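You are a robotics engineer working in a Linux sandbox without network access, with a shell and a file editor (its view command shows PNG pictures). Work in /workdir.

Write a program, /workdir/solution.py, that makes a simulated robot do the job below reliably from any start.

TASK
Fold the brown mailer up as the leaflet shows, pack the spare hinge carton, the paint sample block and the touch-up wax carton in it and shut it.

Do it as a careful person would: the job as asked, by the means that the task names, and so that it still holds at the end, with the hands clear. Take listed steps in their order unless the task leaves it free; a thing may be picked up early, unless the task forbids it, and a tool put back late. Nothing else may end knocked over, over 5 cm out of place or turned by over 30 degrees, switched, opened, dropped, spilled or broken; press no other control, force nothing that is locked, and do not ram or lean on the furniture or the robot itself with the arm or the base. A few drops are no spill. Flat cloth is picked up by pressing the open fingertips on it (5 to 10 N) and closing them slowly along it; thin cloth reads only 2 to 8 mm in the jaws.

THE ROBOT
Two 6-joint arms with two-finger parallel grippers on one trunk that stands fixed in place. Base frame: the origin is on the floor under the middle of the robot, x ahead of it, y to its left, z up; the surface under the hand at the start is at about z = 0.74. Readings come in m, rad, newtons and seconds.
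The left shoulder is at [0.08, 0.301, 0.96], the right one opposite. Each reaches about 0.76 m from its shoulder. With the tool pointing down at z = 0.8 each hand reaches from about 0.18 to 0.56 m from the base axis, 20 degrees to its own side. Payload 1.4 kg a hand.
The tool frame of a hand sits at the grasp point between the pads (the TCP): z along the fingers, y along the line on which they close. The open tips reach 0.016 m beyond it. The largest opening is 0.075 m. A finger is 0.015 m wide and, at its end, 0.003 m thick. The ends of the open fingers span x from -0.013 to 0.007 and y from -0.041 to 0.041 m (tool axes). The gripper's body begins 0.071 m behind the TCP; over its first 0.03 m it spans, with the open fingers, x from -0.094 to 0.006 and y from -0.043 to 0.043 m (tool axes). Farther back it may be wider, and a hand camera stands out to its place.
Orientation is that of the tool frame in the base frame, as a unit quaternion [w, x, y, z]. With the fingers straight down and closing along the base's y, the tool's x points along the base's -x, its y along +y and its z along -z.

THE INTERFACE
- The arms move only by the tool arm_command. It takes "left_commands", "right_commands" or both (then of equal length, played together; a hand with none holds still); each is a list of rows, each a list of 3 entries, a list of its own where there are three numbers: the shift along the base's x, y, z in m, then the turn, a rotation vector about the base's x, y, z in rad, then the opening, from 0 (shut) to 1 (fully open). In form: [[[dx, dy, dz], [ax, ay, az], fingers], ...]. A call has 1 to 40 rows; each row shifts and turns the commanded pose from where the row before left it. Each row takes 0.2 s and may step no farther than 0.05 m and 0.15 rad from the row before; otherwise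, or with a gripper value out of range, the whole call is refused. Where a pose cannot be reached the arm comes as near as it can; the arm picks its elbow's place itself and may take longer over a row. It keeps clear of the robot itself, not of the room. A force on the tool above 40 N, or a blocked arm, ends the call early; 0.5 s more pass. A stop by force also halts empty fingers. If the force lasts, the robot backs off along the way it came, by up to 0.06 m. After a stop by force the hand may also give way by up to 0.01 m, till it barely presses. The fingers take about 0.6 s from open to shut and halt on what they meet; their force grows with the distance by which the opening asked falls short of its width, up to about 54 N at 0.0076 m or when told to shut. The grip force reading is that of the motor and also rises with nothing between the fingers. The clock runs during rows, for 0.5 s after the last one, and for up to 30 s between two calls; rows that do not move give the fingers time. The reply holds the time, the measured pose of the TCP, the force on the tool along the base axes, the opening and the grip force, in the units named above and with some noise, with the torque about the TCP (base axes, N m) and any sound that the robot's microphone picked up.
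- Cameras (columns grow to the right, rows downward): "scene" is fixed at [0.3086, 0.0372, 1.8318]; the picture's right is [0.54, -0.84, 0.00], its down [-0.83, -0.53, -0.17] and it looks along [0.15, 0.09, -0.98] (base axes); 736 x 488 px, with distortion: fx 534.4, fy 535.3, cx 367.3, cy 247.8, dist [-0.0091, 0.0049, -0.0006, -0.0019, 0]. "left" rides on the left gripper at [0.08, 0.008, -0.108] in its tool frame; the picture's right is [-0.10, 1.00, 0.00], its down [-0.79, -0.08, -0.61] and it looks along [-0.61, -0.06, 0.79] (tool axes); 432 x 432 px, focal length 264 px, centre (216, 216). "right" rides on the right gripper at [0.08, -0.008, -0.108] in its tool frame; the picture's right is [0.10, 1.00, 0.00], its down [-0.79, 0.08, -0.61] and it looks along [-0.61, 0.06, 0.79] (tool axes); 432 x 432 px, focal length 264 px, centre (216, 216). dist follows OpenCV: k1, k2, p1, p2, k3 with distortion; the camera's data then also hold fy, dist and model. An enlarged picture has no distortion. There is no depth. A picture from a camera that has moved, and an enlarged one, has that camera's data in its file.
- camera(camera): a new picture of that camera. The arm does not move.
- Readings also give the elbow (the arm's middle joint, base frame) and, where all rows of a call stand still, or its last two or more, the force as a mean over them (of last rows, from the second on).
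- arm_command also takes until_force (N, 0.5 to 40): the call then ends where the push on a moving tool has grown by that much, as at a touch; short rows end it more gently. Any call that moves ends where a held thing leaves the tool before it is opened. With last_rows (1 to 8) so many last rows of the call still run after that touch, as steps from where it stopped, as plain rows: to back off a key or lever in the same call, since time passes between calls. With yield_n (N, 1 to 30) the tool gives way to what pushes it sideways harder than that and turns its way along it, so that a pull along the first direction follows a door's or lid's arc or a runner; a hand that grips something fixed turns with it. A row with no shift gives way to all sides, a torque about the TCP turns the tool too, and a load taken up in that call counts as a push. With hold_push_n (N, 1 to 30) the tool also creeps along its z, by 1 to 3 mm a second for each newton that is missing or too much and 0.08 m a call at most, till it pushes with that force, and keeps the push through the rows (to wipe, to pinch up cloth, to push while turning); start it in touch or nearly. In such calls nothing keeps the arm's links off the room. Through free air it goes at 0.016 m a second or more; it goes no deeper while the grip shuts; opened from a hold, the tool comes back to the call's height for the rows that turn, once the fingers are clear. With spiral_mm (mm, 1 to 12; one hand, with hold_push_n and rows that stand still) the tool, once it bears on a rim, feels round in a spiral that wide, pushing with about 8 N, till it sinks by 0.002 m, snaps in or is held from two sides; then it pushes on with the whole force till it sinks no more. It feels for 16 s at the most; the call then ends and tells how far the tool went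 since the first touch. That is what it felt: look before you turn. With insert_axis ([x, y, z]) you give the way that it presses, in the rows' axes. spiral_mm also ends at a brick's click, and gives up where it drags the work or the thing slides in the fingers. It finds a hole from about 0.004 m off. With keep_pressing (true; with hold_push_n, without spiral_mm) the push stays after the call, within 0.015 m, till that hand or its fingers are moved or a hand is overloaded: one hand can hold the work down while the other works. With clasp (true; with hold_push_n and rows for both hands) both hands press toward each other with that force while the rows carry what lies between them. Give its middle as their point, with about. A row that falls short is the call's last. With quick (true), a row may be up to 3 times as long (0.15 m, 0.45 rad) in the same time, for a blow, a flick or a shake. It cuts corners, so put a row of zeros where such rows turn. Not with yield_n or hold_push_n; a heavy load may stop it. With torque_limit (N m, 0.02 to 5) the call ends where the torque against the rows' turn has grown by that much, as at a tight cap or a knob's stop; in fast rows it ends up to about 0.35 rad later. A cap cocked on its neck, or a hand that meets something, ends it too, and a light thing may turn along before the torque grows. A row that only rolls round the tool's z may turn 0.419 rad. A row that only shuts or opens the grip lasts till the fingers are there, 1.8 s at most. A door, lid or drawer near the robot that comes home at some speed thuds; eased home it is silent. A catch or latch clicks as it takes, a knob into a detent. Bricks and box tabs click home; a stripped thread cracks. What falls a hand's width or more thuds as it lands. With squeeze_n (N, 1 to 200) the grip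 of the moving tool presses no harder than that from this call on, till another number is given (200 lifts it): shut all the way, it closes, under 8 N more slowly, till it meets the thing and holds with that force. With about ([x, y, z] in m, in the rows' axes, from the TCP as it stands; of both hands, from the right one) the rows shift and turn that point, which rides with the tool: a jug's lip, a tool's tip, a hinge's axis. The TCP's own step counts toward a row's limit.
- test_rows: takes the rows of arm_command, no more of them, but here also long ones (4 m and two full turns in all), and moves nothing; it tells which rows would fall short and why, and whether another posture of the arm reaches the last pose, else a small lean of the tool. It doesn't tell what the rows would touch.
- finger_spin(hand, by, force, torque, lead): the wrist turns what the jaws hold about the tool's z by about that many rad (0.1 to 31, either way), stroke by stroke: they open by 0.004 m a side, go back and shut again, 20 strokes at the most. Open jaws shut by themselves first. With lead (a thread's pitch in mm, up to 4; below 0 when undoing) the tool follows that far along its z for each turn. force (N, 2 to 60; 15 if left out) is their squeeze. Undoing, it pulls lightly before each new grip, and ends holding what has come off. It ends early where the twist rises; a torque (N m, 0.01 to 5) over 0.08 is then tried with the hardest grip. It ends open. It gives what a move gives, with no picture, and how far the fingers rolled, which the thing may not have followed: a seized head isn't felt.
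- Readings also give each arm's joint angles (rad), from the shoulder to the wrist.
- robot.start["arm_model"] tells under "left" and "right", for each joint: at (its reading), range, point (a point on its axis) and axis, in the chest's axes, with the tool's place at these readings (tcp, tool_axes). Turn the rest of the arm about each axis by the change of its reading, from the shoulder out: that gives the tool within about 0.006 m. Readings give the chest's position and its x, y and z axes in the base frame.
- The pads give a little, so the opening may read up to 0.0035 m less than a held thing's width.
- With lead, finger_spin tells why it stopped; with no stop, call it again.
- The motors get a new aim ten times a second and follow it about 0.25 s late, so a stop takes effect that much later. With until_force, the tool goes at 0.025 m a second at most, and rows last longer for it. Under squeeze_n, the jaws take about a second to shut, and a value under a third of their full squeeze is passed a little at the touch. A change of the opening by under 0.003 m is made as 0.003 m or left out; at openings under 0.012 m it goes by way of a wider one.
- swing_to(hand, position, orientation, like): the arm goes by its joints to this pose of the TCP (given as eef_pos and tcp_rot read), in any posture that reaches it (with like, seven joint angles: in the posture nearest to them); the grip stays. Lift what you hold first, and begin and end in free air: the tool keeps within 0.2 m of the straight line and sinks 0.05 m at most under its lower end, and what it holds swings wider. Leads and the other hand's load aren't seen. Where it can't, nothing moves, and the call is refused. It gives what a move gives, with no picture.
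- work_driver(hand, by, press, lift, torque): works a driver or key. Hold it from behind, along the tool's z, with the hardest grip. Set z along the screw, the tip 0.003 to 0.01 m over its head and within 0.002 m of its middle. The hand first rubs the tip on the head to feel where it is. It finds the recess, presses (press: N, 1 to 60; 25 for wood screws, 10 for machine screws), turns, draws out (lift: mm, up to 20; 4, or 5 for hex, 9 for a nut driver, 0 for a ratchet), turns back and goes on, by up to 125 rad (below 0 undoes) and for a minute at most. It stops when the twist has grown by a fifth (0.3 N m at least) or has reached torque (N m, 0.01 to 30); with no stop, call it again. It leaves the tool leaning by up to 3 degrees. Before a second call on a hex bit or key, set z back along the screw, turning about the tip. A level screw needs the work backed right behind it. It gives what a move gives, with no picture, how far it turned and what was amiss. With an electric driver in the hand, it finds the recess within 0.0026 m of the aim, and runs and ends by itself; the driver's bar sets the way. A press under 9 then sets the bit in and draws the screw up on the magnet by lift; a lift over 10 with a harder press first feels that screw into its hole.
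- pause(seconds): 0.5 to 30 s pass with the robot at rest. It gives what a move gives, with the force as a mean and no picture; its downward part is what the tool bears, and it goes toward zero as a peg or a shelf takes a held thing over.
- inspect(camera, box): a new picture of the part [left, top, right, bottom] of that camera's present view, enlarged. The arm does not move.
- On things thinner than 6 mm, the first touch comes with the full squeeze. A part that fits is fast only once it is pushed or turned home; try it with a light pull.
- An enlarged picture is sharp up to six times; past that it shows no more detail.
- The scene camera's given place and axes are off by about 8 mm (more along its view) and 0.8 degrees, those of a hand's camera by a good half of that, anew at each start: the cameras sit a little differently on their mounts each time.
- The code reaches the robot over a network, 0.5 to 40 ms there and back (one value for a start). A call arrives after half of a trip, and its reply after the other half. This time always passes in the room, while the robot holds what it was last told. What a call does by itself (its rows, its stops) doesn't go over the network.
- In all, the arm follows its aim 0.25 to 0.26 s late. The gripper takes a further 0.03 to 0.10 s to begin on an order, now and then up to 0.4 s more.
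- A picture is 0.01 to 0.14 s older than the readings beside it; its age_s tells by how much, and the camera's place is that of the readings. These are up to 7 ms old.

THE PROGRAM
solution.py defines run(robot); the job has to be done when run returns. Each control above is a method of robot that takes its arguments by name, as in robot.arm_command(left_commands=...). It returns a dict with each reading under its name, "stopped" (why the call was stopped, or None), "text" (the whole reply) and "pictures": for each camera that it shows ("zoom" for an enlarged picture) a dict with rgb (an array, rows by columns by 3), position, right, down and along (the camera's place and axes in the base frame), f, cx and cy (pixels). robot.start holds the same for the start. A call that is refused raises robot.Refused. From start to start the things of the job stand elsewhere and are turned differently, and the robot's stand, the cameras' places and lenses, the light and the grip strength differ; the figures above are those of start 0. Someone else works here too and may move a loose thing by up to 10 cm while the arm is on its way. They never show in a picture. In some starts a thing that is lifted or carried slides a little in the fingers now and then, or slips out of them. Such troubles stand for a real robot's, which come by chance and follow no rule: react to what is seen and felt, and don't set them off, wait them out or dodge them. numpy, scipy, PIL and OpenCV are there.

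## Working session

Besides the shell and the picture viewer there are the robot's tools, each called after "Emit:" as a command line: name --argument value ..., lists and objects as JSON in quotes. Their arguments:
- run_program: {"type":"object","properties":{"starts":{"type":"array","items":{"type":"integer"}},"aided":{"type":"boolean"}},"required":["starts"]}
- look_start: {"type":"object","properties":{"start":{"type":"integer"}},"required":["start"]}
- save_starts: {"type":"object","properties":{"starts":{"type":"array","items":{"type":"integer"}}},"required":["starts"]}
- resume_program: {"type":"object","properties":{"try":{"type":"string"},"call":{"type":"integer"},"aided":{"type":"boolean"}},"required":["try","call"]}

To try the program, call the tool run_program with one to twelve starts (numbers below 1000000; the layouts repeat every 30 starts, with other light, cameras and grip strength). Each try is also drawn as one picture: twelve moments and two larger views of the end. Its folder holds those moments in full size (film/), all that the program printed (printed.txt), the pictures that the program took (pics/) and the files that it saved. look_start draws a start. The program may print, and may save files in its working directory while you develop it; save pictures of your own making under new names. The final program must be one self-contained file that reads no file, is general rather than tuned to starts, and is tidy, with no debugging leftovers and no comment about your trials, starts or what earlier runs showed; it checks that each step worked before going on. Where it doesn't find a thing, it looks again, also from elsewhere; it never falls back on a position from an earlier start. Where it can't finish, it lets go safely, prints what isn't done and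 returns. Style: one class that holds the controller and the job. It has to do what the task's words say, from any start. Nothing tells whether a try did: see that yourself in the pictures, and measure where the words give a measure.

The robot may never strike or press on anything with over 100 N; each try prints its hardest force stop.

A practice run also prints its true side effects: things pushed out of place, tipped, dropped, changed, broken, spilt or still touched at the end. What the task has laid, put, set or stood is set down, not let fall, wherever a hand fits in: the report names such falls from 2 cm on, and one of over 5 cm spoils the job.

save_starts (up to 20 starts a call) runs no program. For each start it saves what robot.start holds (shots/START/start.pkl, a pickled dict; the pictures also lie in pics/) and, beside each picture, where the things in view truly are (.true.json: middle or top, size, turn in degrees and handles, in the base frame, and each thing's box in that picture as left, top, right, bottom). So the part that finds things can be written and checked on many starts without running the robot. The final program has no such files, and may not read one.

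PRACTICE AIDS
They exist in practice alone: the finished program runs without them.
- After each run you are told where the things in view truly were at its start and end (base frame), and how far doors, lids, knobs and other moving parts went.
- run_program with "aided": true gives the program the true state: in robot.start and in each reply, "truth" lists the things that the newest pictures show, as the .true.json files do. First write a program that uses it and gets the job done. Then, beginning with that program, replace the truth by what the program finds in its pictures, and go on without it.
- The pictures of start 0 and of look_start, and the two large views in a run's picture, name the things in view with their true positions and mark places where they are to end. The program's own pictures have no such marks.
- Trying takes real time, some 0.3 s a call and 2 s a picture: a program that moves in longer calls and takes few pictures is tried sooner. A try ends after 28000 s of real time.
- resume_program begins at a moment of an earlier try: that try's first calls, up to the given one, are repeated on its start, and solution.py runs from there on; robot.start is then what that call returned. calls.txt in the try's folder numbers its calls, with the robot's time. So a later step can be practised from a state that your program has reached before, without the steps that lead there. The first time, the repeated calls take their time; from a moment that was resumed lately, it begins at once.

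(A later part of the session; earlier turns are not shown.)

```bash
cd /workdir; cat src/head.py src/sight.py
```

```text
"""Folds a roll-end mailer from its flat blank, packs three things into it and shuts it.

Mailer frame: u runs along the long walls, v from the front wall toward the lid, z up from the table.
Lengths are in metres and angles in degrees, unless a name says otherwise.
"""
import math
from types import SimpleNamespace

import cv2
import numpy as np
from scipy.ndimage import gaussian_filter1d
from scipy.spatial.transform import Rotation

X, Y, Z = np.eye(3)
HANDS = ('left', 'right')
TABLE = 0.74
TIP = 0.016
CARD = 0.003

# The blank, in mm: parent, a point on the crease, the way the panel runs from it, and its outline.
EAR = [(100, 64.5), (154, 64.8), (157, 68), (157, 109), (132, 122.5), (100, 124.5)]
WING = [(92, 128), (107, 131), (122, 142), (136, 158), (147, 178), (147, 219), (92, 238)]
PANELS = {
    'base': (None, (0, 0), (0, 1), [(-103.2, -61.5), (103.2, -61.5), (103.2, 61.5), (-103.2, 61.5)]),
    'front': ('base', (0, -61.5), (0, -1), [(-100, -61.5), (100, -61.5), (100, -126), (-100, -126)]),
    'back': ('base', (0, 61.5), (0, 1), [(-100, 61.5), (100, 61.5), (100, 126.3), (-100, 126.3)]),
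    'lid': ('back', (0, 126.3), (0, 1), [(-92, 126.3), (92, 126.3), (92, 246.1), (-92, 246.1)]),
    'flap': ('lid', (0, 246.1), (0, 1), [(-87, 246.1), (87, 246.1), (87, 285), (82, 298), (69, 303),
                                         (-69, 303), (-82, 298), (-87, 285)]),
    **{name + side: (parent if parent in ('base', 'front', 'back', 'lid') else parent + side,
                     (s * crease, 0), (s, 0), [(s * u, v) for u, v in outline])
       for side, s in (('-', -1), ('+', 1))
       for name, parent, crease, outline in (
           ('front ear', 'front', 100, [(u, -v) for u, v in EAR]),
           ('back ear', 'back', 100, EAR),
           ('wing', 'lid', 92, WING),
           ('outer', 'base', 103.2, [(103.2, -62.8), (168.2, -62.8), (168.2, 62.8), (103.2, 62.8)]),
           ('top', 'outer', 168.2, [(168.2, -59.5), (175.2, -59.5), (175.2, 59.5), (168.2, 59.5)]),
           ('inner', 'top', 175.2, [(175.2, -59.5), (237.7, -56.5), (237.7, 56.5), (175.2, 59.5)]))}}
NAMES = list(PANELS)
CUT, CREASE, SLOT = range(3)


def sin(a):
    return np.sin(np.radians(a))


def cos(a):
    return np.cos(np.radians(a))


def unit(v):
    return np.asarray(v, float) / np.linalg.norm(v, axis=-1, keepdims=True)


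def spin(vector):
    """The rotation matrix of a rotation vector in rad."""
    return cv2.Rodrigues(np.asarray(vector, float))[0]


def turn(axis, angle):
    return spin(unit(axis) * math.radians(angle))


def rotvec(R):
    return Rotation.from_matrix(R).as_rotvec()


def dots(a, b):
    return (a * b).sum(-1)
    # ---- Seeing the mailer ----

    def cut_pieces(self):
        """Cuts the blank's edges, creases and slots into short pieces that can be sought in a picture."""
        rows, self.sides = [], []
        for k, (parent, hinge, out, outline) in enumerate(PANELS.values()):
            corners = np.array(outline, float)
            children = [c for c in PANELS.values() if c[0] == NAMES[k]]
            sides = []
            for a, b in zip(corners, np.roll(corners, -1, 0)):
                normal = unit([b[1] - a[1], a[0] - b[0]])
                normal *= np.sign(normal @ (a - corners.mean(0)))
                sides.append([*normal, -normal @ a / 1000])
                own = parent and normal @ out < -0.999
                if not own and any(normal @ c[2] > 0.999 for c in children):
                    continue
                count = round(np.linalg.norm(b - a) / 20)
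                for i in range(count):
                    p, q = (a + (b - a) * (i + f) / count for f in (0.06, 0.94))
                    notch = NAMES[k] == 'front' and not own and min(abs(p[0]), abs(q[0])) < 10
                    if not notch:
                        rows.append([k, CREASE if own else CUT, *p, *q, *normal])
            self.sides.append(sides + sides[:1] * (8 - len(sides)))
        rows += [[0, SLOT, u, v - 12, u, v + 12, 1, 0] for u in (-96.8, 96.8) for v in (-32.4, 32.4)]
        rows = np.array(rows)
        self.sides = np.array(self.sides)
        self.owner, self.kind = rows[:, :2].T.astype(int)
        self.ends = np.pad(rows[:, 2:6].reshape(-1, 2, 2) / 1000, ((0, 0), (0, 0), (0, 1)))
        self.outward = np.pad(rows[:, 6:], ((0, 0), (0, 1)))
        self.parent = np.array([NAMES.index(p[0] or 'base') for p in PANELS.values()])
        self.hinge = np.array([[*p[1], 0] for p in PANELS.values()]) / 1000
        self.axis = np.cross([[*p[2], 0] for p in PANELS.values()], Z)
        self.carries = np.eye(len(NAMES))
        for k in range(1, len(NAMES)):
            self.carries[k] += self.carries[self.parent[k]]

    def panel_frames(self, box):
        """The place of every panel for the state box: u, v, z of the base, its yaw and two tilts, then the folds."""
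        R = [turn(Z, box[3]) @ spin(np.radians([box[4], box[5], 0]))]
        t = [box[:3] + (TABLE + CARD / 2) * Z]
        for k in range(1, len(NAMES)):
            Q, up = turn(self.axis[k], box[5 + k]), self.parent[k]
            R.append(R[up] @ Q)
            t.append(t[up] + R[up] @ (self.hinge[k] - Q @ self.hinge[k]))
        return np.array(R), np.array(t)

    def hidden(self, points, eye, R, t):
        """Which points a panel hides from the eye."""
        p = np.einsum('pkj,kji->pki', points[:, None] - t, R)
        e = np.einsum('kj,kji->ki', eye - t, R)
        share = p[..., 2] / (p[..., 2] - e[:, 2] + 1e-12)
        hit = p + share[..., None] * (e - p)
        hit[..., 2] = 1
        inside = np.einsum('pki,ksi->pks', hit, self.sides).max(2) < 0.0003
        return (inside & (share < 1) & (share * np.linalg.norm(e - p, axis=2) > 0.0045)).any(1)

    def lines(self, view, box):
        """The pieces that the camera should see: where they lie in the picture and how they should look."""
        R, t = self.panel_frames(box)
        own, kind, crease = self.owner, self.kind, self.kind == CREASE
        ends = np.einsum('nij,nej->nei', R[own], self.ends) + t[own, None]
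        middle, along = ends.mean(1), unit(ends[:, 1] - ends[:, 0])
        ray = unit(view.eye - middle)
        face, other = R[own, :, 2], R[self.parent[own], :, 2]
        outward = np.einsum('nij,nj->ni', R[own], self.outward)
        across = unit(np.cross(along, ray))
        fold = box[5 + own]
        front, behind = dots(face, ray) > 0, dots(other, ray) > 0
        band = (kind == SLOT) | ((kind == CUT) & (dots(outward, ray) > 0.1))
        flat = crease & (np.abs(fold) < 25)
        shift = face * np.where(front, CARD / 2, -CARD / 2)[:, None] * (~band | (kind == SLOT))[:, None]
        inner = unit(face + other + 1e-9) * np.sign(fold + 1e-9)[:, None]
        hollow = (front == (fold > 0)) & (behind == (fold > 0))
        reach = CARD / 2 * np.where(hollow, 1 / np.maximum(cos(fold / 2), 0.4), -1)
        shift[crease & ~flat] = (inner * reach[:, None])[crease & ~flat]
        width = np.where(kind == SLOT, 0.004 * dots(outward, across), CARD * dots(face, across))
        width = np.abs(np.where(flat, 0.008 * dots(outward, across), width))
        ends, middle = ends + shift[:, None], middle + shift
        local = (ends - view.eye) @ view.axes
        depth = np.maximum(local[..., 2], 0.01)
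        pixels = view.f * local[..., :2] / depth[..., None] + view.centre
        size = np.array(view.shade.shape[::-1])
        keep = (depth.min(1) > 0.03) & ((pixels > 2) & (pixels < size - 3)).all((1, 2))
        keep &= (np.linalg.norm(pixels[:, 1] - pixels[:, 0], axis=1) > 6) & (front | ~(flat | (kind == SLOT)))
        keep[keep] = ~self.hidden(middle[keep], view.eye, R, t)
        pixels, middle, depth = pixels[keep], middle[keep], depth[keep].mean(1)
        normal = unit(pixels[:, 1] - pixels[:, 0])[:, ::-1] * [1, -1]
        slope = np.c_[normal, -dots(normal, pixels.mean(1) - view.centre) / view.f]
        slope = (slope * view.f / depth[:, None]) @ view.axes.T
        pivots, axes = np.einsum('kij,kj->ki', R, self.hinge) + t, np.einsum('kij,kj->ki', R, self.axis)
        folds = dots(np.cross(middle[:, None] - pivots, slope[:, None]), axes) * self.carries[own[keep]]
        turns = np.cross(middle - t[0], slope) @ np.stack([Z, R[0, :, 0], R[0, :, 1]], 1)
        return SimpleNamespace(
            piece=np.flatnonzero(keep), pixels=pixels, normal=normal, band=band[keep], flat=flat[keep],
            width=width[keep] * view.f / depth, by_box=np.c_[slope, np.radians(np.c_[turns, folds[:, 1:]])],
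            by_eye=-np.c_[slope, np.cross(middle - view.eye, slope)], blur=np.where(crease[keep], 0.0005, 0.0003) * view.f / depth)

    @staticmethod
    def evidence(view, lines, reach):
        """For each line and each sideways offset up to reach pixels: how much likelier than chance it lies there."""
        pad = 12
        offsets = np.arange(-reach - pad, reach + pad + 1)
        a, b = lines.pixels[:, :1], lines.pixels[:, 1:]
        grid = (a + np.linspace(0, 1, 14)[:, None] * (b - a))[:, :, None] + offsets[:, None] * lines.normal[:, None, None]
        grid = (grid - 0.5).astype(np.float32).reshape(-1, len(offsets), 2)
        shade, blind = (cv2.remap(im, grid, None, cv2.INTER_LINEAR, borderValue=1).reshape(len(a), 14, -1)
                        for im in (view.shade, view.blind))
        slope = np.gradient(shade, axis=2)
        trimmed = np.sort(slope, axis=1)[:, 2:-2].mean(1)
        step = np.abs(trimmed - gaussian_filter1d(trimmed, 4, axis=1))
        busy = np.abs(slope).mean(1)
        busy = np.maximum(busy - np.median(busy, axis=1, keepdims=True), 0)
        rows, at = np.arange(len(a))[:, None], np.arange(pad, len(offsets) - pad)

        def aside(table, by):
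            x = at + by[:, None]
            i = np.floor(x).astype(int)
            return table[rows, i] * (i + 1 - x) + table[rows, i + 1] * (x - i)

        half = np.clip(lines.width / 2, 1, pad - 2)
        band = np.sqrt(aside(busy, half) * aside(busy, -half))
        level = gaussian_filter1d(shade.mean(1), 0.8, axis=1)
        valley = np.maximum(np.minimum(aside(level, half + 1), aside(level, -half - 1)) - level[:, at], 0)
        strength = np.where(lines.flat[:, None], np.minimum(valley / 0.015, 2.2),
                            np.where(lines.band[:, None], np.maximum(band / 0.012, np.minimum(valley / 0.03, 3)), step[:, at] / 0.004))
        score = np.log1p(strength ** 2) ** 2
        seen = blind.max(1)[:, at] < 0.5
        usual = ((score * seen).sum(1, keepdims=True) + 10) / (seen.sum(1, keepdims=True) + 10)
        return np.where(seen, 0.25 + 0.75 * score / usual, 1)

    @staticmethod
    def best_match(odds, slopes, blur, start, tries, scatter):
        """The unknowns, in units of their spread, that put most lines on edges; the lines were drawn for start."""
        reach, count = odds.shape[1] // 2, len(start)
        offsets, rows = np.arange(-reach, reach + 1.0), np.arange(len(odds))
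        x = start + scatter * np.random.default_rng(0).normal(size=(tries, count)) * (np.arange(tries) > 0)[:, None]
        for width in [w for w in (6, 4, 2.5, 1.5) if w < reach / 4] + [0.9]:
            mass = gaussian_filter1d(odds, width, axis=1, mode='nearest')
            edge = gaussian_filter1d(odds - 0.24, width, axis=1, mode='nearest')
            pull = gaussian_filter1d((odds - 0.24) * offsets, width, axis=1, mode='nearest') / edge
            for _ in range(5):
                at = (x - start) @ slopes.T
                i = np.clip(np.round(at).astype(int) + reach, 0, 2 * reach)
                weight = (edge / (mass + 1))[rows, i] * (np.abs(at) < reach) / (0.6 * width ** 2 + blur ** 2)
                weighted = slopes.T * weight[:, None]
                stiffness = weighted @ slopes + np.eye(count)
                x = np.linalg.solve(stiffness, weighted @ (pull[rows, i] + slopes @ start)[..., None])[..., 0]
        gain = np.log(mass[rows, i]) * (np.abs(at) < reach)
        best = np.argmax(gain.sum(1) - dots(x, x) / 2)
        return x[best], stiffness[best], gain[best], pull[rows, i[best]] - at[best]

    @staticmethod
    def prepare(picture):
        """A picture as the fit needs it: log brightness, and a mask of the grippers, which show nothing."""
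        rgb = np.asarray(picture['rgb'], np.float32)
        soft = cv2.GaussianBlur(rgb, (0, 0), 1.5)
        grey = (soft[..., 0] < 1.22 * soft[..., 2] + 3) & (soft.max(2) < 105)
        blind = cv2.dilate(cv2.morphologyEx(grey.astype(np.uint8), cv2.MORPH_OPEN, np.ones((5, 5))), np.ones((9, 9)))
        return SimpleNamespace(
            rgb=rgb, shade=cv2.GaussianBlur(np.log(rgb.mean(2) + 12), (0, 0), 0.6), blind=blind.astype(np.float32),
            eye=np.array(picture['position'], float), f=picture['f'], centre=np.array([picture['cx'], picture['cy']]),
            axes=Rotation.from_matrix(np.array([picture[k] for k in ('right', 'down', 'along')]).T).as_matrix())

    def fit(self, view, box, box_spread, eye_spread, skip=()):
        """Moves the camera and the mailer's state till the model lies on the picture's edges.

        The columns of the two spreads are the same independent unknowns, each of unit variance."""
        eye, axes = view.eye, view.axes
        x = np.zeros(box_spread.shape[1])
        for stage in range(4):
            move = eye_spread @ x
            view.eye, view.axes = eye + move[:3], spin(move[3:]) @ axes
            lines = self.lines(view, box + box_spread @ x)
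            if len(lines.piece) < 4:
                return None
            slopes = lines.by_box @ box_spread + lines.by_eye @ eye_spread
            reach = int(np.clip(3 * np.percentile(np.linalg.norm(slopes, axis=1), 80), 10, 45)) if stage == 0 else 16 - 2 * stage
            odds = self.evidence(view, lines, reach)
            odds[np.isin(self.owner[lines.piece], skip)] = 1
            x, stiffness, gain, miss = self.best_match(odds, slopes, lines.blur, x, *((128, 1), (16, 0.3), (1, 0), (1, 0))[stage])
        move = eye_spread @ x
        view.eye, view.axes = eye + move[:3], spin(move[3:]) @ axes
        return SimpleNamespace(x=x, stiffness=stiffness, box=box + box_spread @ x, lines=lines, gain=gain, miss=miss,
                               score=gain.sum() - x @ x / 2)
```

```bash
cd /workdir; cat dev/lib.py; cat dev/mk.sh dev/show.py
```

```text
import numpy as np, cv2, json, pickle, math
from scipy.spatial.transform import Rotation as Rot
np.set_printoptions(precision=4,suppress=True,linewidth=200)
def rv(v): return Rot.from_rotvec(v).as_matrix()
def lg(R): return Rot.from_matrix(R).as_rotvec()
def qm(q): return Rot.from_quat([q[1],q[2],q[3],q[0]]).as_matrix()
def unit(v):
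    v=np.asarray(v,float); return v/np.linalg.norm(v)
def frame(z,x=None,y=None):
    z=unit(z)
    if x is not None:
        x=unit(np.asarray(x,float)-z*(z@np.asarray(x,float))); y=np.cross(z,x)
    else:
        y=unit(np.asarray(y,float)-z*(z@np.asarray(y,float))); x=np.cross(y,z)
    return np.stack([x,y,z],1)
DOWN=frame([0,0,-1],x=[-1,0,0])
D=np.radians
class Halt(Exception): pass
class Arm:
    def __init__(s,m,chest=(0,0,0.96)):
        s.idx=[0,1,3,4,5,6]
        s.at=np.array(m['at'])[s.idx]; s.rng=np.array(m['range'])[s.idx]
        s.pt=np.array(m['point'])[s.idx]+chest; s.ax=np.array([unit(a) for a in np.array(m['axis'])[s.idx]])
        s.tcp=np.array(m['tcp'])+chest; s.R=Rot.from_matrix(np.array(m['tool_axes']).T).as_matrix()
    def fk(s,q):
        R=np.eye(3); t=np.zeros(3); P=[];A=[]
        for i in range(6):
            p=R@s.pt[i]+t; a=R@s.ax[i]; P.append(p);A.append(a)
            Q=cv2.Rodrigues(a*(q[i]-s.at[i]))[0]; R=Q@R; t=Q@(t-p)+p
        return R@s.tcp+t,R@s.R,np.array(P),np.array(A)
    def ik(s,p,R,q=None,n=60):
        q=np.array(s.at if q is None else q,float)
        for _ in range(n):
            p0,R0,P,A=s.fk(q); e=np.r_[p-p0,0.2*cv2.Rodrigues(R@R0.T)[0].ravel()]
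            if np.linalg.norm(e)<1e-4: break
            J=np.r_[np.cross(A,p0-P).T,0.2*A.T]
            d=np.linalg.solve(J.T@J+1e-4*np.eye(6),J.T@e); d*=min(1,0.4/np.abs(d).max())
            q=np.clip(q+d,s.rng[:,0],s.rng[:,1])
        return q,np.linalg.norm(e)
class Bot:
    def __init__(s,robot):
        s.robot=robot; s.r=robot.start; s.T={}; s.take(robot.start)
        s.cmd={h:s.pose(h) for h in('left','right')}
        s.g={h:min(1,s.r[h+'_gripper_width']/0.075) for h in('left','right')}
    def take(s,r):
        if 'left_eef_pos' in r: s.r=r
        s.seen=set()
        for t in r.get('truth') or []: s.T[t['name'].replace('brown mailer ','')]=t; s.seen.add(t['name'].replace('brown mailer ',''))
        return r
    def pose(s,h): return np.array(s.r[h+'_eef_pos']),qm(s.r[h+'_tcp_rot'])
    def force(s,h): return np.array(s.r.get(h+'_mean force',s.r[h+'_wrist_force']))
    def angles(s):
        ab=lambda n:''.join(w[0] for w in n.split()).upper()
        m=s.T.get('brown mailer',{})
        return ' '.join(f"{ab(n)}={t['now']:.{0 if t['now']>9 else 1}f}" for n,t in sorted(s.T.items()) if 'now' in t and n in s.seen and abs(t['now'])>0.25)+" @%d,%d,%d/%d"%(*(1000*np.array(m['centre'])).round(),m['yaw'])+(f" t{m['tilt']}" if m['tilt'] else '')
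    def go(s,left=None,right=None,v=0.03,w=0.12,hold=0,log=None,**kw):
        """each path: list of (pos,R,grip), None keeps"""
        paths={h:p if isinstance(p,list) else [p] for h,p in(('left',left),('right',right)) if p is not None}
        n=max(len(p) for p in paths.values()); rows={h:[] for h in paths}
        for i in range(n):
            seg={}
            for h,p in paths.items():
                a,b,g=p[i] if i<len(p) else (None,None,None)
                p0,R0=s.cmd[h]; a=p0 if a is None else np.array(a,float); b=R0 if b is None else b
                seg[h]=(a-p0,lg(b@R0.T),s.g[h] if g is None else g); s.cmd[h]=(a,b); s.g[h]=seg[h][2]
            k=max(1,max(math.ceil(max(np.linalg.norm(d)/v,np.linalg.norm(r)/w)-1e-6) for d,r,g in seg.values()))
            for h,(d,r,g) in seg.items(): rows[h]+=[[(np.round(d*(j+1)/k,4)-np.round(d*j/k,4)).tolist(),(np.round(r*(j+1)/k,4)-np.round(r*j/k,4)).tolist(),float(g)] for j in range(k)]
        for h in rows: rows[h]+=[[[0,0,0],[0,0,0],float(s.g[h])]]*hold
        N=len(next(iter(rows.values())))
        i=0; fix={}
        while i<N:
            part={h:[list(y) for y in x[i:i+40]] for h,x in rows.items()}
            m=3 if fix else 0
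            for h,(d,a) in fix.items(): part[h]=([[np.round(d/3,4).tolist(),np.round(a/3,4).tolist(),part[h][0][2]]]*3+part[h])[:40]
            k=len(next(iter(part.values())))-m; fix={}
            r=s.take(s.robot.arm_command(**{h+'_commands':x for h,x in part.items()},**kw))
            odd={k:x for k,x in r.items() if isinstance(x,str) and k not in('text','stopped')}
            if r['stopped'] and 'held thing' in r['stopped']:
                j=max(i,i-m+int(r['stopped'].split('row ')[1].split()[0])); print('(held-stop at',j,'of',N,')'); j=min(j,N-1)
                for h in rows:
                    p,R=s.cmd[h]
                    for d,a,g in rows[h][:j-1:-1] if j else rows[h][::-1]: p=p-d; R=rv(-np.array(a))@R
                    fix[h]=(p-s.pose(h)[0],lg(R@s.pose(h)[1].T))
                i=j; continue
            if odd: print('NOTE',odd)
            if r['stopped'] or any('reach' in k for k in odd):
                print('STOP',r['stopped'])
                if 'until_force' not in kw: raise Halt()
                for h in rows: s.cmd[h]=s.pose(h)
                break
            i+=k
        if log is not None:
            print(log,'t=%.1f'%r['time'],*[f"{h[0]}: p{s.pose(h)[0]} e{np.round(1000*(s.pose(h)[0]-s.cmd[h][0]),1)} a{np.round(np.degrees(lg(s.pose(h)[1]@s.cmd[h][1].T)),1)} F{s.force(h)} w{r[h+'_gripper_width']}" for h in rows],s.angles() if s.T else '')
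        return r
    def cam(s,c):
        return s.take(s.robot.camera(camera=c))['pictures'][c]
    def zoom(s,X,half=0.15,c='scene',pic=None):
        p=pic or s.__dict__.get('scene') or s.cam('scene')
        if c=='scene': s.scene=p
        d=np.array(X)-p['position']; z=d@p['along']; u=p['cx']+p['f']*(d@p['right'])/z; v=p['cy']+p['f']*(d@p['down'])/z; k=p['f']*half/z
        H,W=p['rgb'].shape[:2]
        return s.take(s.robot.inspect(camera=c,box=[int(max(0,u-k)),int(max(0,v-k)),int(min(W,u+k)),int(min(H,v+k))]))['pictures']['zoom']
KP=np.array([80,80,80,10,10,10.]); DB=np.array([0.006,0.02,0.016,0.013,0.011,0.010])
Z=np.array([0,0,1.]); TIP=0.016
def model(robot):
    if 'arm_model' in robot.start: return robot.start['arm_model']
    return pickle.load(open('/workdir/shots/0/start.pkl','rb'))['arm_model']
class W:
    """way point of the finger tips"""
    def __init__(s,p=None,R=None,g=None,F=(0,0,0),n=None): s.p,s.R,s.g,s.F,s.n=p,R,g,np.array(F,float),n
class Rob(Bot):
    def __init__(s,robot):
        super().__init__(robot); s.A={h:Arm(model(robot)[h]) for h in('left','right')}
        s.q={h:s.joints(h) for h in s.A}; s.fr={h:np.zeros(6) for h in s.A}
        s.goal={h:W(s.tip(h),s.pose(h)[1],s.g[h]) for h in s.A}; s.off={h:np.zeros(3) for h in s.A}
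        s.snaps={}; s.mem={}
    def restore(s,run):
        import glob
        ss=pickle.load(open(glob.glob('/workdir/runs/%03d_*/snaps.pkl'%run)[0],'rb'))
        t=s.robot.start['time']; key=max(k for k in ss if k<=t+0.02); print('resume at',t,key)
        s.snaps={k:v for k,v in ss.items() if k<=key}; T=s.T
        s.__dict__.update(ss[key]); s.T.update(T)
        s.goal={h:W(*w) for h,w in s.goal.items()}
    def snap(s):
        import copy
        return copy.deepcopy({'q':s.q,'fr':s.fr,'cmd':s.cmd,'g':s.g,'off':s.off,'T':s.T,'mem':s.mem,'goal':{h:(w.p,w.R,w.g,w.F) for h,w in s.goal.items()}})
    def joints(s,h): return np.array(s.r[h+'_joint angles'])[s.A[h].idx]
    def tip(s,h): p,R=s.pose(h); return p+TIP*R[:,2]
    def play(s,left=None,right=None,v=0.025,w=0.1,hold=0,log=None,**kw):
        paths={h:p if isinstance(p,list) else [p] for h,p in(('left',left),('right',right)) if p is not None}
        pts={h:[] for h in paths}
        for i in range(max(len(p) for p in paths.values())):
            seg={}; k=1
            for h,p in paths.items():
                a=s.goal[h]; b=p[i] if i<len(p) else a
                b=W(a.p if b.p is None else np.array(b.p,float),a.R if b.R is None else b.R,a.g if b.g is None else b.g,b.F,b.n if i<len(p) else None)
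                seg[h]=(a,b,lg(b.R@a.R.T)); s.goal[h]=b
                k=max(k,b.n or math.ceil(max(np.linalg.norm(b.p-a.p)/v,np.linalg.norm(seg[h][2])/w)-1e-6))
            for h,(a,b,r) in seg.items():
                for t in np.arange(1,k+1)/k: pts[h].append((a.p+t*(b.p-a.p),rv(t*r)@a.R,b.g,a.F+t*(b.F-a.F)))
        cm={}; qs={h:[] for h in pts}
        for h in pts:
            A=s.A[h]; cm[h]=[]; worst=0; tight=(9,0)
            for p,R,g,F in pts[h]:
                p=p+s.off[h]
                q,e=A.ik(p-TIP*R[:,2],R,s.q[h])
                if e>worst: worst=e; bad=(q,p,R[:,2])
                s.fr[h]=np.clip(s.fr[h]+(q-s.q[h])/0.002,-1,1); s.q[h]=q; qs[h].append((q,g))
                _,_,P,Ax=A.fk(q); pf=p+s.mem.get('at',{}).get(h,0)*R[:,2]; c=p+R@[0.088,0,-0.136]
                if max(c[0]-0.195,c[2]-0.9)<0 or p[0]<0.23: tight=min(tight,(-1,round(c[0],3)))
                qc=q+DB*s.fr[h]+(np.cross(Ax,pf-P)@F)/KP
                mg=np.minimum(qc-A.rng[:,0],A.rng[:,1]-qc); tight=min(tight,(round(mg.min(),2),int(mg.argmin())))
                qc=np.clip(qc,A.rng[:,0]+0.003,A.rng[:,1]-0.003)
                cm[h].append(A.fk(qc)[:2]+(g,))
            if tight[0]<0.06: print('IKtight',log,h,*tight)
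            if worst>0.003: print('IK',log,h,round(worst,3),*bad); raise Halt()
        if hasattr(s,'check'): s.check(s,qs,log)
        r=s.go(**cm,v=0.049,w=0.149,hold=hold,**kw)
        s.snaps[r['time']]=s.snap(); pickle.dump(s.snaps,open('snaps.pkl','wb'))
        if log is not None: log='%s[%.1f]'%(log,r['time'])
        if log is not None:
            print(log,*[f"{h[0]}: e{np.round(1000*(s.tip(h)-s.goal[h].p-s.off[h])).astype(int)} F{s.force(h).round().astype(int)}"+(f" w{r[h+'_gripper_width']*1000:.1f}" if s.g[h]<0.3 and r[h+'_gripper_width']>0.001 else '') for h in pts],s.angles() if s.T else '')
        return r

def run(robot):
    try: main(robot)
    except Halt: print('halted')

def boxframe(b):
    m=b.T['brown mailer']; a=D(m['yaw']); U=np.array([np.cos(a),np.sin(a),0]); V=np.array([-np.sin(a),np.cos(a),0]); C=np.array(m['centre'][:2]+[0.74])
    return U,V,(lambda u,v,z: C+u*U+v*V+z*Z)
def lean(d,a,x):
    return frame(-Z*np.cos(D(a))-unit(d)*np.sin(D(a)),x=x)
def shift_item(b,h,name,to):
    t=b.T[name]; a=D(t['yaw']); x=np.array([np.cos(a),np.sin(a),0]); base=np.array([0.06,0.3 if h=='left' else -0.3,0])
    c=np.array(t['centre'][:2]+[0.745])
    if x@(base-c)<0: x=-x
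    R=frame(-Z,x=x); to=np.array([*to,0.745])
    b.play(**{h:[W(c+0.05*Z,R,1)]}); b.play(**{h:[W(c),W(g=0,n=6)]},v=0.01,squeeze_n=8,log='grip')
    b.play(**{h:[W(c+0.012*Z),W(to+0.012*Z),W(to),W(g=1,n=4),W(to+0.08*Z)]},v=0.015,log='put')

def expect(b,skip='',**ang):
    b.mem['skip']=skip; b.mem.setdefault('ang',{}).update(ang)
#!/bin/sh
cat /workdir/dev/lib.py "$@" > /workdir/solution.py
import sys,ast
src=open('/workdir/dev/prims.py').read(); t=ast.parse(src); d={}
for n in t.body:
    if isinstance(n,ast.FunctionDef): d[n.name]=ast.get_source_segment(src,n)
if len(sys.argv)==1: print(' '.join(f'{k}:{len(v)}' for k,v in d.items()))
for a in sys.argv[1:]: print(d[a])
```

```bash
cd /workdir; python3 dev/show.py; for f in g3 g4 g5 j5 k1 k5 k6 k9 l2; do echo "## $f"; cat dev/$f.py; done
```

```text
other:54 natural:115 slant:141 press:157 rise:110 polar:73 edge_lift:963 arc:396 sweep:121 unfold:233 under:240 away:163 swing:413 carry:541 hold_in:314 ear:1302 att:162 side_under:603 side_roll:1108 wall_up:608 roll:901 roll2:1045 trim:99 prebend:375 hold_ears:214 roll3:1203 hold_ear:329 roll4:1355 back_up:526 hold_front:310 leave_in:129 fake:111 square:354 lid_back:442 snd:165 press_ears:448 clamp_ears:741 ang:437 roll5:1552 support:89 corner:136 home:134 compliance:120 track:703 lock:1196 roll6:828 drop:415 flank:491 pack:960 spread:315 leave_front:95 flap:1127 wing:1463 block:335 shut:1545 track2:608 fold_flat:1076 shut2:1153 shut3:1937
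## g3
def tipbox(h,y,k=22):
    s=1 if h=='left' else -1
    c=np.array([0.08,0.008*s,-0.108]); r=np.array([-0.1*s,1,0]); dn=np.array([-0.79,-0.08*s,-0.61]); al=np.array([-0.61,-0.06*s,0.79])
    d=np.array([0,y,0.016])-c; u=216+264*(d@r)/(d@al); v=216+264*(d@dn)/(d@al)
    return [int(u-k),int(v-k),int(u+k),int(v+k)]
def main(robot):
    b=Rob(robot); b.restore(34); U,V,P=boxframe(b); h='left'; d=V
    def trial(la,ti,ya,N,hv,v,tau,angles):
        x=natural(h,d); c=-x; H=P(-0.02,hv,0); L=0.303-hv
        R=rv(np.cross(c,-d)*D(ya))@rv(np.cross(c,-Z)*D(ti))@lean(d,la,x)
        o=R@np.array([-0.006 if ti>0 else 0.004,0.0375*np.sign(R[:,1]@d),0])
        Q=lambda p,F=(0,0,0),n=None: W(p-o,R,1,F=F,n=n)
        b.play(**{h:[Q(H+(L+0.018)*d+0.04*Z)]},v=0.04,w=0.14)
        b.play(**{h:[Q(H+(L+0.016)*d),W(F=-3*Z,n=3)]},v=0.012,hold=3)
        z0=(b.tip(h)-b.goal[h].p)[2]; H=H+z0*Z
        b.play(**{h:[Q(H+L*d,-2.5*Z-3*d,4),W(F=-N*d-2.5*Z,n=4)]},v=0.005,hold=1)
        box=tipbox(h,0.0375*np.sign(R[:,1]@d)); robot.inspect(camera=h,box=box)
        b.play(**{h:[Q(H+L*d+0.002*Z,-N*d,2)]})
        for al in angles:
            c,s=np.cos(D(al)),np.sin(D(al)); r=c*d+s*Z; t=c*Z-s*d
            b.play(**{h:[Q(H+0.004*Z+L*r,-N*r+tau/L*min(1,al/18)*t)]},v=v,hold=1,log='a%d'%al)
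            robot.inspect(camera=h,box=box)
    trial(12,-15,-12,7,0.0615,0.003,0.3,(2,5,8,12,16,20,24))
## g4
def main(robot):
    b=Rob(robot); b.restore(37); U,V,P=boxframe(b); L,F='left','right'
    HB=P(0,0.0615,0.0015)
    sweep(b,L,HB,V,[(2,0.228,55),(22,0.225,76),(22,0.13,78)],0.15)
    sweep(b,L,HB,V,[(22,0.13,78),(46,0.13,72)],0.33)
    p=b.goal[L].p
    b.play(left=[W(P(0,0.22,0.055),slant(L,V,76)),W(P(0,0.33,0.05)),W(P(0,0.33,0.15),slant(L,V,15)),W(P(0,0.13,0.14))],v=0.03,log='off')
    rise(b,F,0.05,-0.16*V)
    press(b,L,P(0,0.10,0.003),slant(L,V,15),5,up=0.05)
    u0=-0.035
    under(b,F,P(u0,-0.0615,0),-V,0.0645)
    rise(b,L,0.04)
    press(b,L,P(u0,0.005,0.003),slant(L,V,28),22)
    U,V,P=boxframe(b)
    H=P(u0,-0.0615,0.0015)
    sweep(b,F,H,-V,[(5,0.052,55),(45,0.052,55)],0.33,2,v=0.008)
    sweep(b,F,H,-V,[(45,0.052,55),(90,0.05,55)],0.33,0,v=0.008)
    sweep(b,F,H,-V,[(90,0.05,55),(120,0.05,60)],0.33,0,v=0.008)
    sweep(b,F,H,-V,[(120,0.05,60),(143,0.05,65)],0.45,0,v=0.008)
    b.cam('right')
    rise(b,L,0.04); 
    b.play(left=[W(P(0,0.13,0.14)),W(P(0,0.33,0.15)),W(P(0,0.33,0.05),slant(L,V,76))],v=0.03,log='round')
    U,V,P=boxframe(b); HB=P(u0,0.0615,0.0015)
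    sweep(b,L,HB,V,[(10,0.26,76),(22,0.13,78)],0.1)
    sweep(b,L,HB,V,[(22,0.13,78),(90,0.13,60)],0.33)
    sweep(b,L,HB,V,[(90,0.13,60),(120,0.13,50)],0.33)
    sweep(b,L,HB,V,[(120,0.13,50),(148,0.13,40)],0.35)
    b.zoom(P(0,0.0,0),0.3)
## g5
def main(robot):
    b=Rob(robot); b.restore(42); U,V,P=boxframe(b); L,F='left','right'; u0=-0.035
    HB=P(u0,0.0615,0.0015); HF=P(u0,-0.0615,0.0015)
    sweep(b,L,HB,V,[(38,0.12,78),(65,0.11,72),(75,0.048,68)],0.3)
    sweep(b,L,HB,V,[(75,0.048,68),(115,0.05,55)],0.33)
    sweep(b,L,HB,V,[(115,0.05,55),(143,0.052,45)],0.4,v=0.008)
    b.play(left=W(F=-10*Z-4*V,n=3),hold=2,log='down')
    b.take(robot.pause(seconds=10)); print(b.angles())
    b.cam('left')
    b.play(left=unfold(L,HB,V,0.05,45,60),right=unfold(F,HF,-V,0.05,65,60),hold=2,log='away')
    b.cam('scene'); print(b.angles())
    b.zoom(P(0,0.0,0),0.3); b.cam('left')
## j5
def main(robot):
    b=Rob(robot); b.restore(43); U,V,P=boxframe(b); L,F='left','right'; R=F; u0=-0.035
    HB=P(u0,0.0615,0.0015); HF=P(u0,-0.0615,0.0015)
    b.play(left=[W(F=-20*Z-6*V,n=3),W(F=-24*Z-7*V)],right=[W(F=-16*Z+5*V,n=3),W(R=slant(F,-V,30),F=-16*Z+5*V)],w=0.06,hold=15,log='lidback')
    b.play(left=W(F=-26*Z-8*V),right=W(R=slant(F,-V,55),F=-26*Z+8*V),w=0.06,hold=5,log='down')
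    b.take(robot.pause(seconds=10)); print(b.angles())
    b.play(left=unfold(L,HB,V,0.05,45,60),right=unfold(F,HF,-V,0.05,55,60),hold=2,log='away')
    away(b,R); away(b,L,0.36)
    shift_item(b,R,'touch-up wax carton',(0.32,-0.45)); away(b,R)
    carry(b,R,(0.41,-0.02),-55,-1); fake(b,(0.41,-0.02),-55)
    p=b.goal[R].p; b.play(right=W(p+[-0.02,-0.07,0.02]))
    carry(b,R,(0.405,0),-88,1); fake(b,(0.405,0),-90)
    away(b,R,0.28); b.cam('scene')
    hold_in(b,L); ear(b,R,1); ear(b,R,-1); b.cam(R); print(b.angles())
    leave_in(b,L); away(b,L)
    hold_in(b,R); ear(b,L,1); ear(b,L,-1); b.cam(L); print(b.angles())
    back_up(b,L); home(b,L); leave_in(b,R); away(b,R)
    side_under(b,R)
    roll5(b,R,a0=6,fresh=True)
## k1
def main(robot):
    b=Rob(robot); b.restore(82); U,V,P=boxframe(b); L,R='left','right'; d=U; h=R; s=1
    prebend(b,R); p=b.goal[R].p; b.play(right=[W(p+0.04*d+0.02*Z),W(p+0.05*d+0.09*Z)],v=0.03)
    U,V,P=boxframe(b)
    Rr=att(d,50,0)@rv(Z*s*D(38)); o=corner(Rr,-V)
    Q=lambda v,F=0,u=0.082,z=0.036: W(P(s*u,v,z)-o,Rr,0,F=-F*V)
    b.play(**{h:[Q(0.0,u=0.26,z=0.13),Q(0.10,u=0.22,z=0.11),Q(0.105,u=0.12,z=0.05),Q(0.10)]},v=0.03,w=0.14)
    track(b,h,[Q(0.08),Q(0.07,1),Q(0.063,2),Q(0.059,2.5),Q(0.057,2.5)],fmax=4.5,gain=0.5); print('wallup',b.angles())
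    b.play(**{h:[Q(0.063,0.5),Q(0.077)]},v=0.003)
    b.play(**{h:[Q(0.10),Q(0.105,u=0.12,z=0.05),Q(0.10,u=0.22,z=0.11),Q(0.0,u=0.26,z=0.13)]},v=0.03,log='walloff')
    roll5(b,R,a0=39)
## k5
def main(robot):
    b=Rob(robot); b.restore(93); U,V,P=boxframe(b); L,R='left','right'; b.mem['at']={}
    drop(b,L); flank(b,L)
    home(b,L); away(b,L); b.cam('scene'); b.zoom(P(0,0,0.03),0.25); print(b.angles())
## k6
def main(robot):
    b=Rob(robot); b.restore(94); U,V,P=boxframe(b); L,R='left','right'; b.mem['at']={}; expect(b,''); b.mem['ang']={}
    print(b.T['spare hinge carton'])
    pack(b,L,'spare hinge carton',0.042)
    pack(b,L,'paint sample block',-0.041)
    spread(b,L); away(b,L)
    pack(b,R,'touch-up wax carton',0); away(b,R)
    b.cam('scene'); b.zoom(P(0,0,0.03),0.25); print(b.angles())
## k9
def main(robot):
    b=Rob(robot); b.restore(95); U,V,P=boxframe(b); L,R='left','right'
    hold_front(b,R); wing(b,L); leave_front(b,R); home(b,R); home(b,L)
    hold_front(b,L); wing(b,R); flap(b,R); leave_front(b,L); away(b,L)
    b.cam('scene'); print(b.angles()); shut(b,R)
    away(b,R); away(b,L); b.take(robot.pause(seconds=20))
    b.cam('scene'); b.zoom(P(0,0,0.03),0.25); print(b.angles())
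## l2
def main(robot):
    b=Rob(robot); b.restore(106); U,V,P=boxframe(b); L,R='left','right'
    shut3(b,R)
    away(b,L); b.take(robot.pause(seconds=30))
    b.cam('scene'); b.zoom(P(0,0,0.03),0.25); print(b.angles())
```

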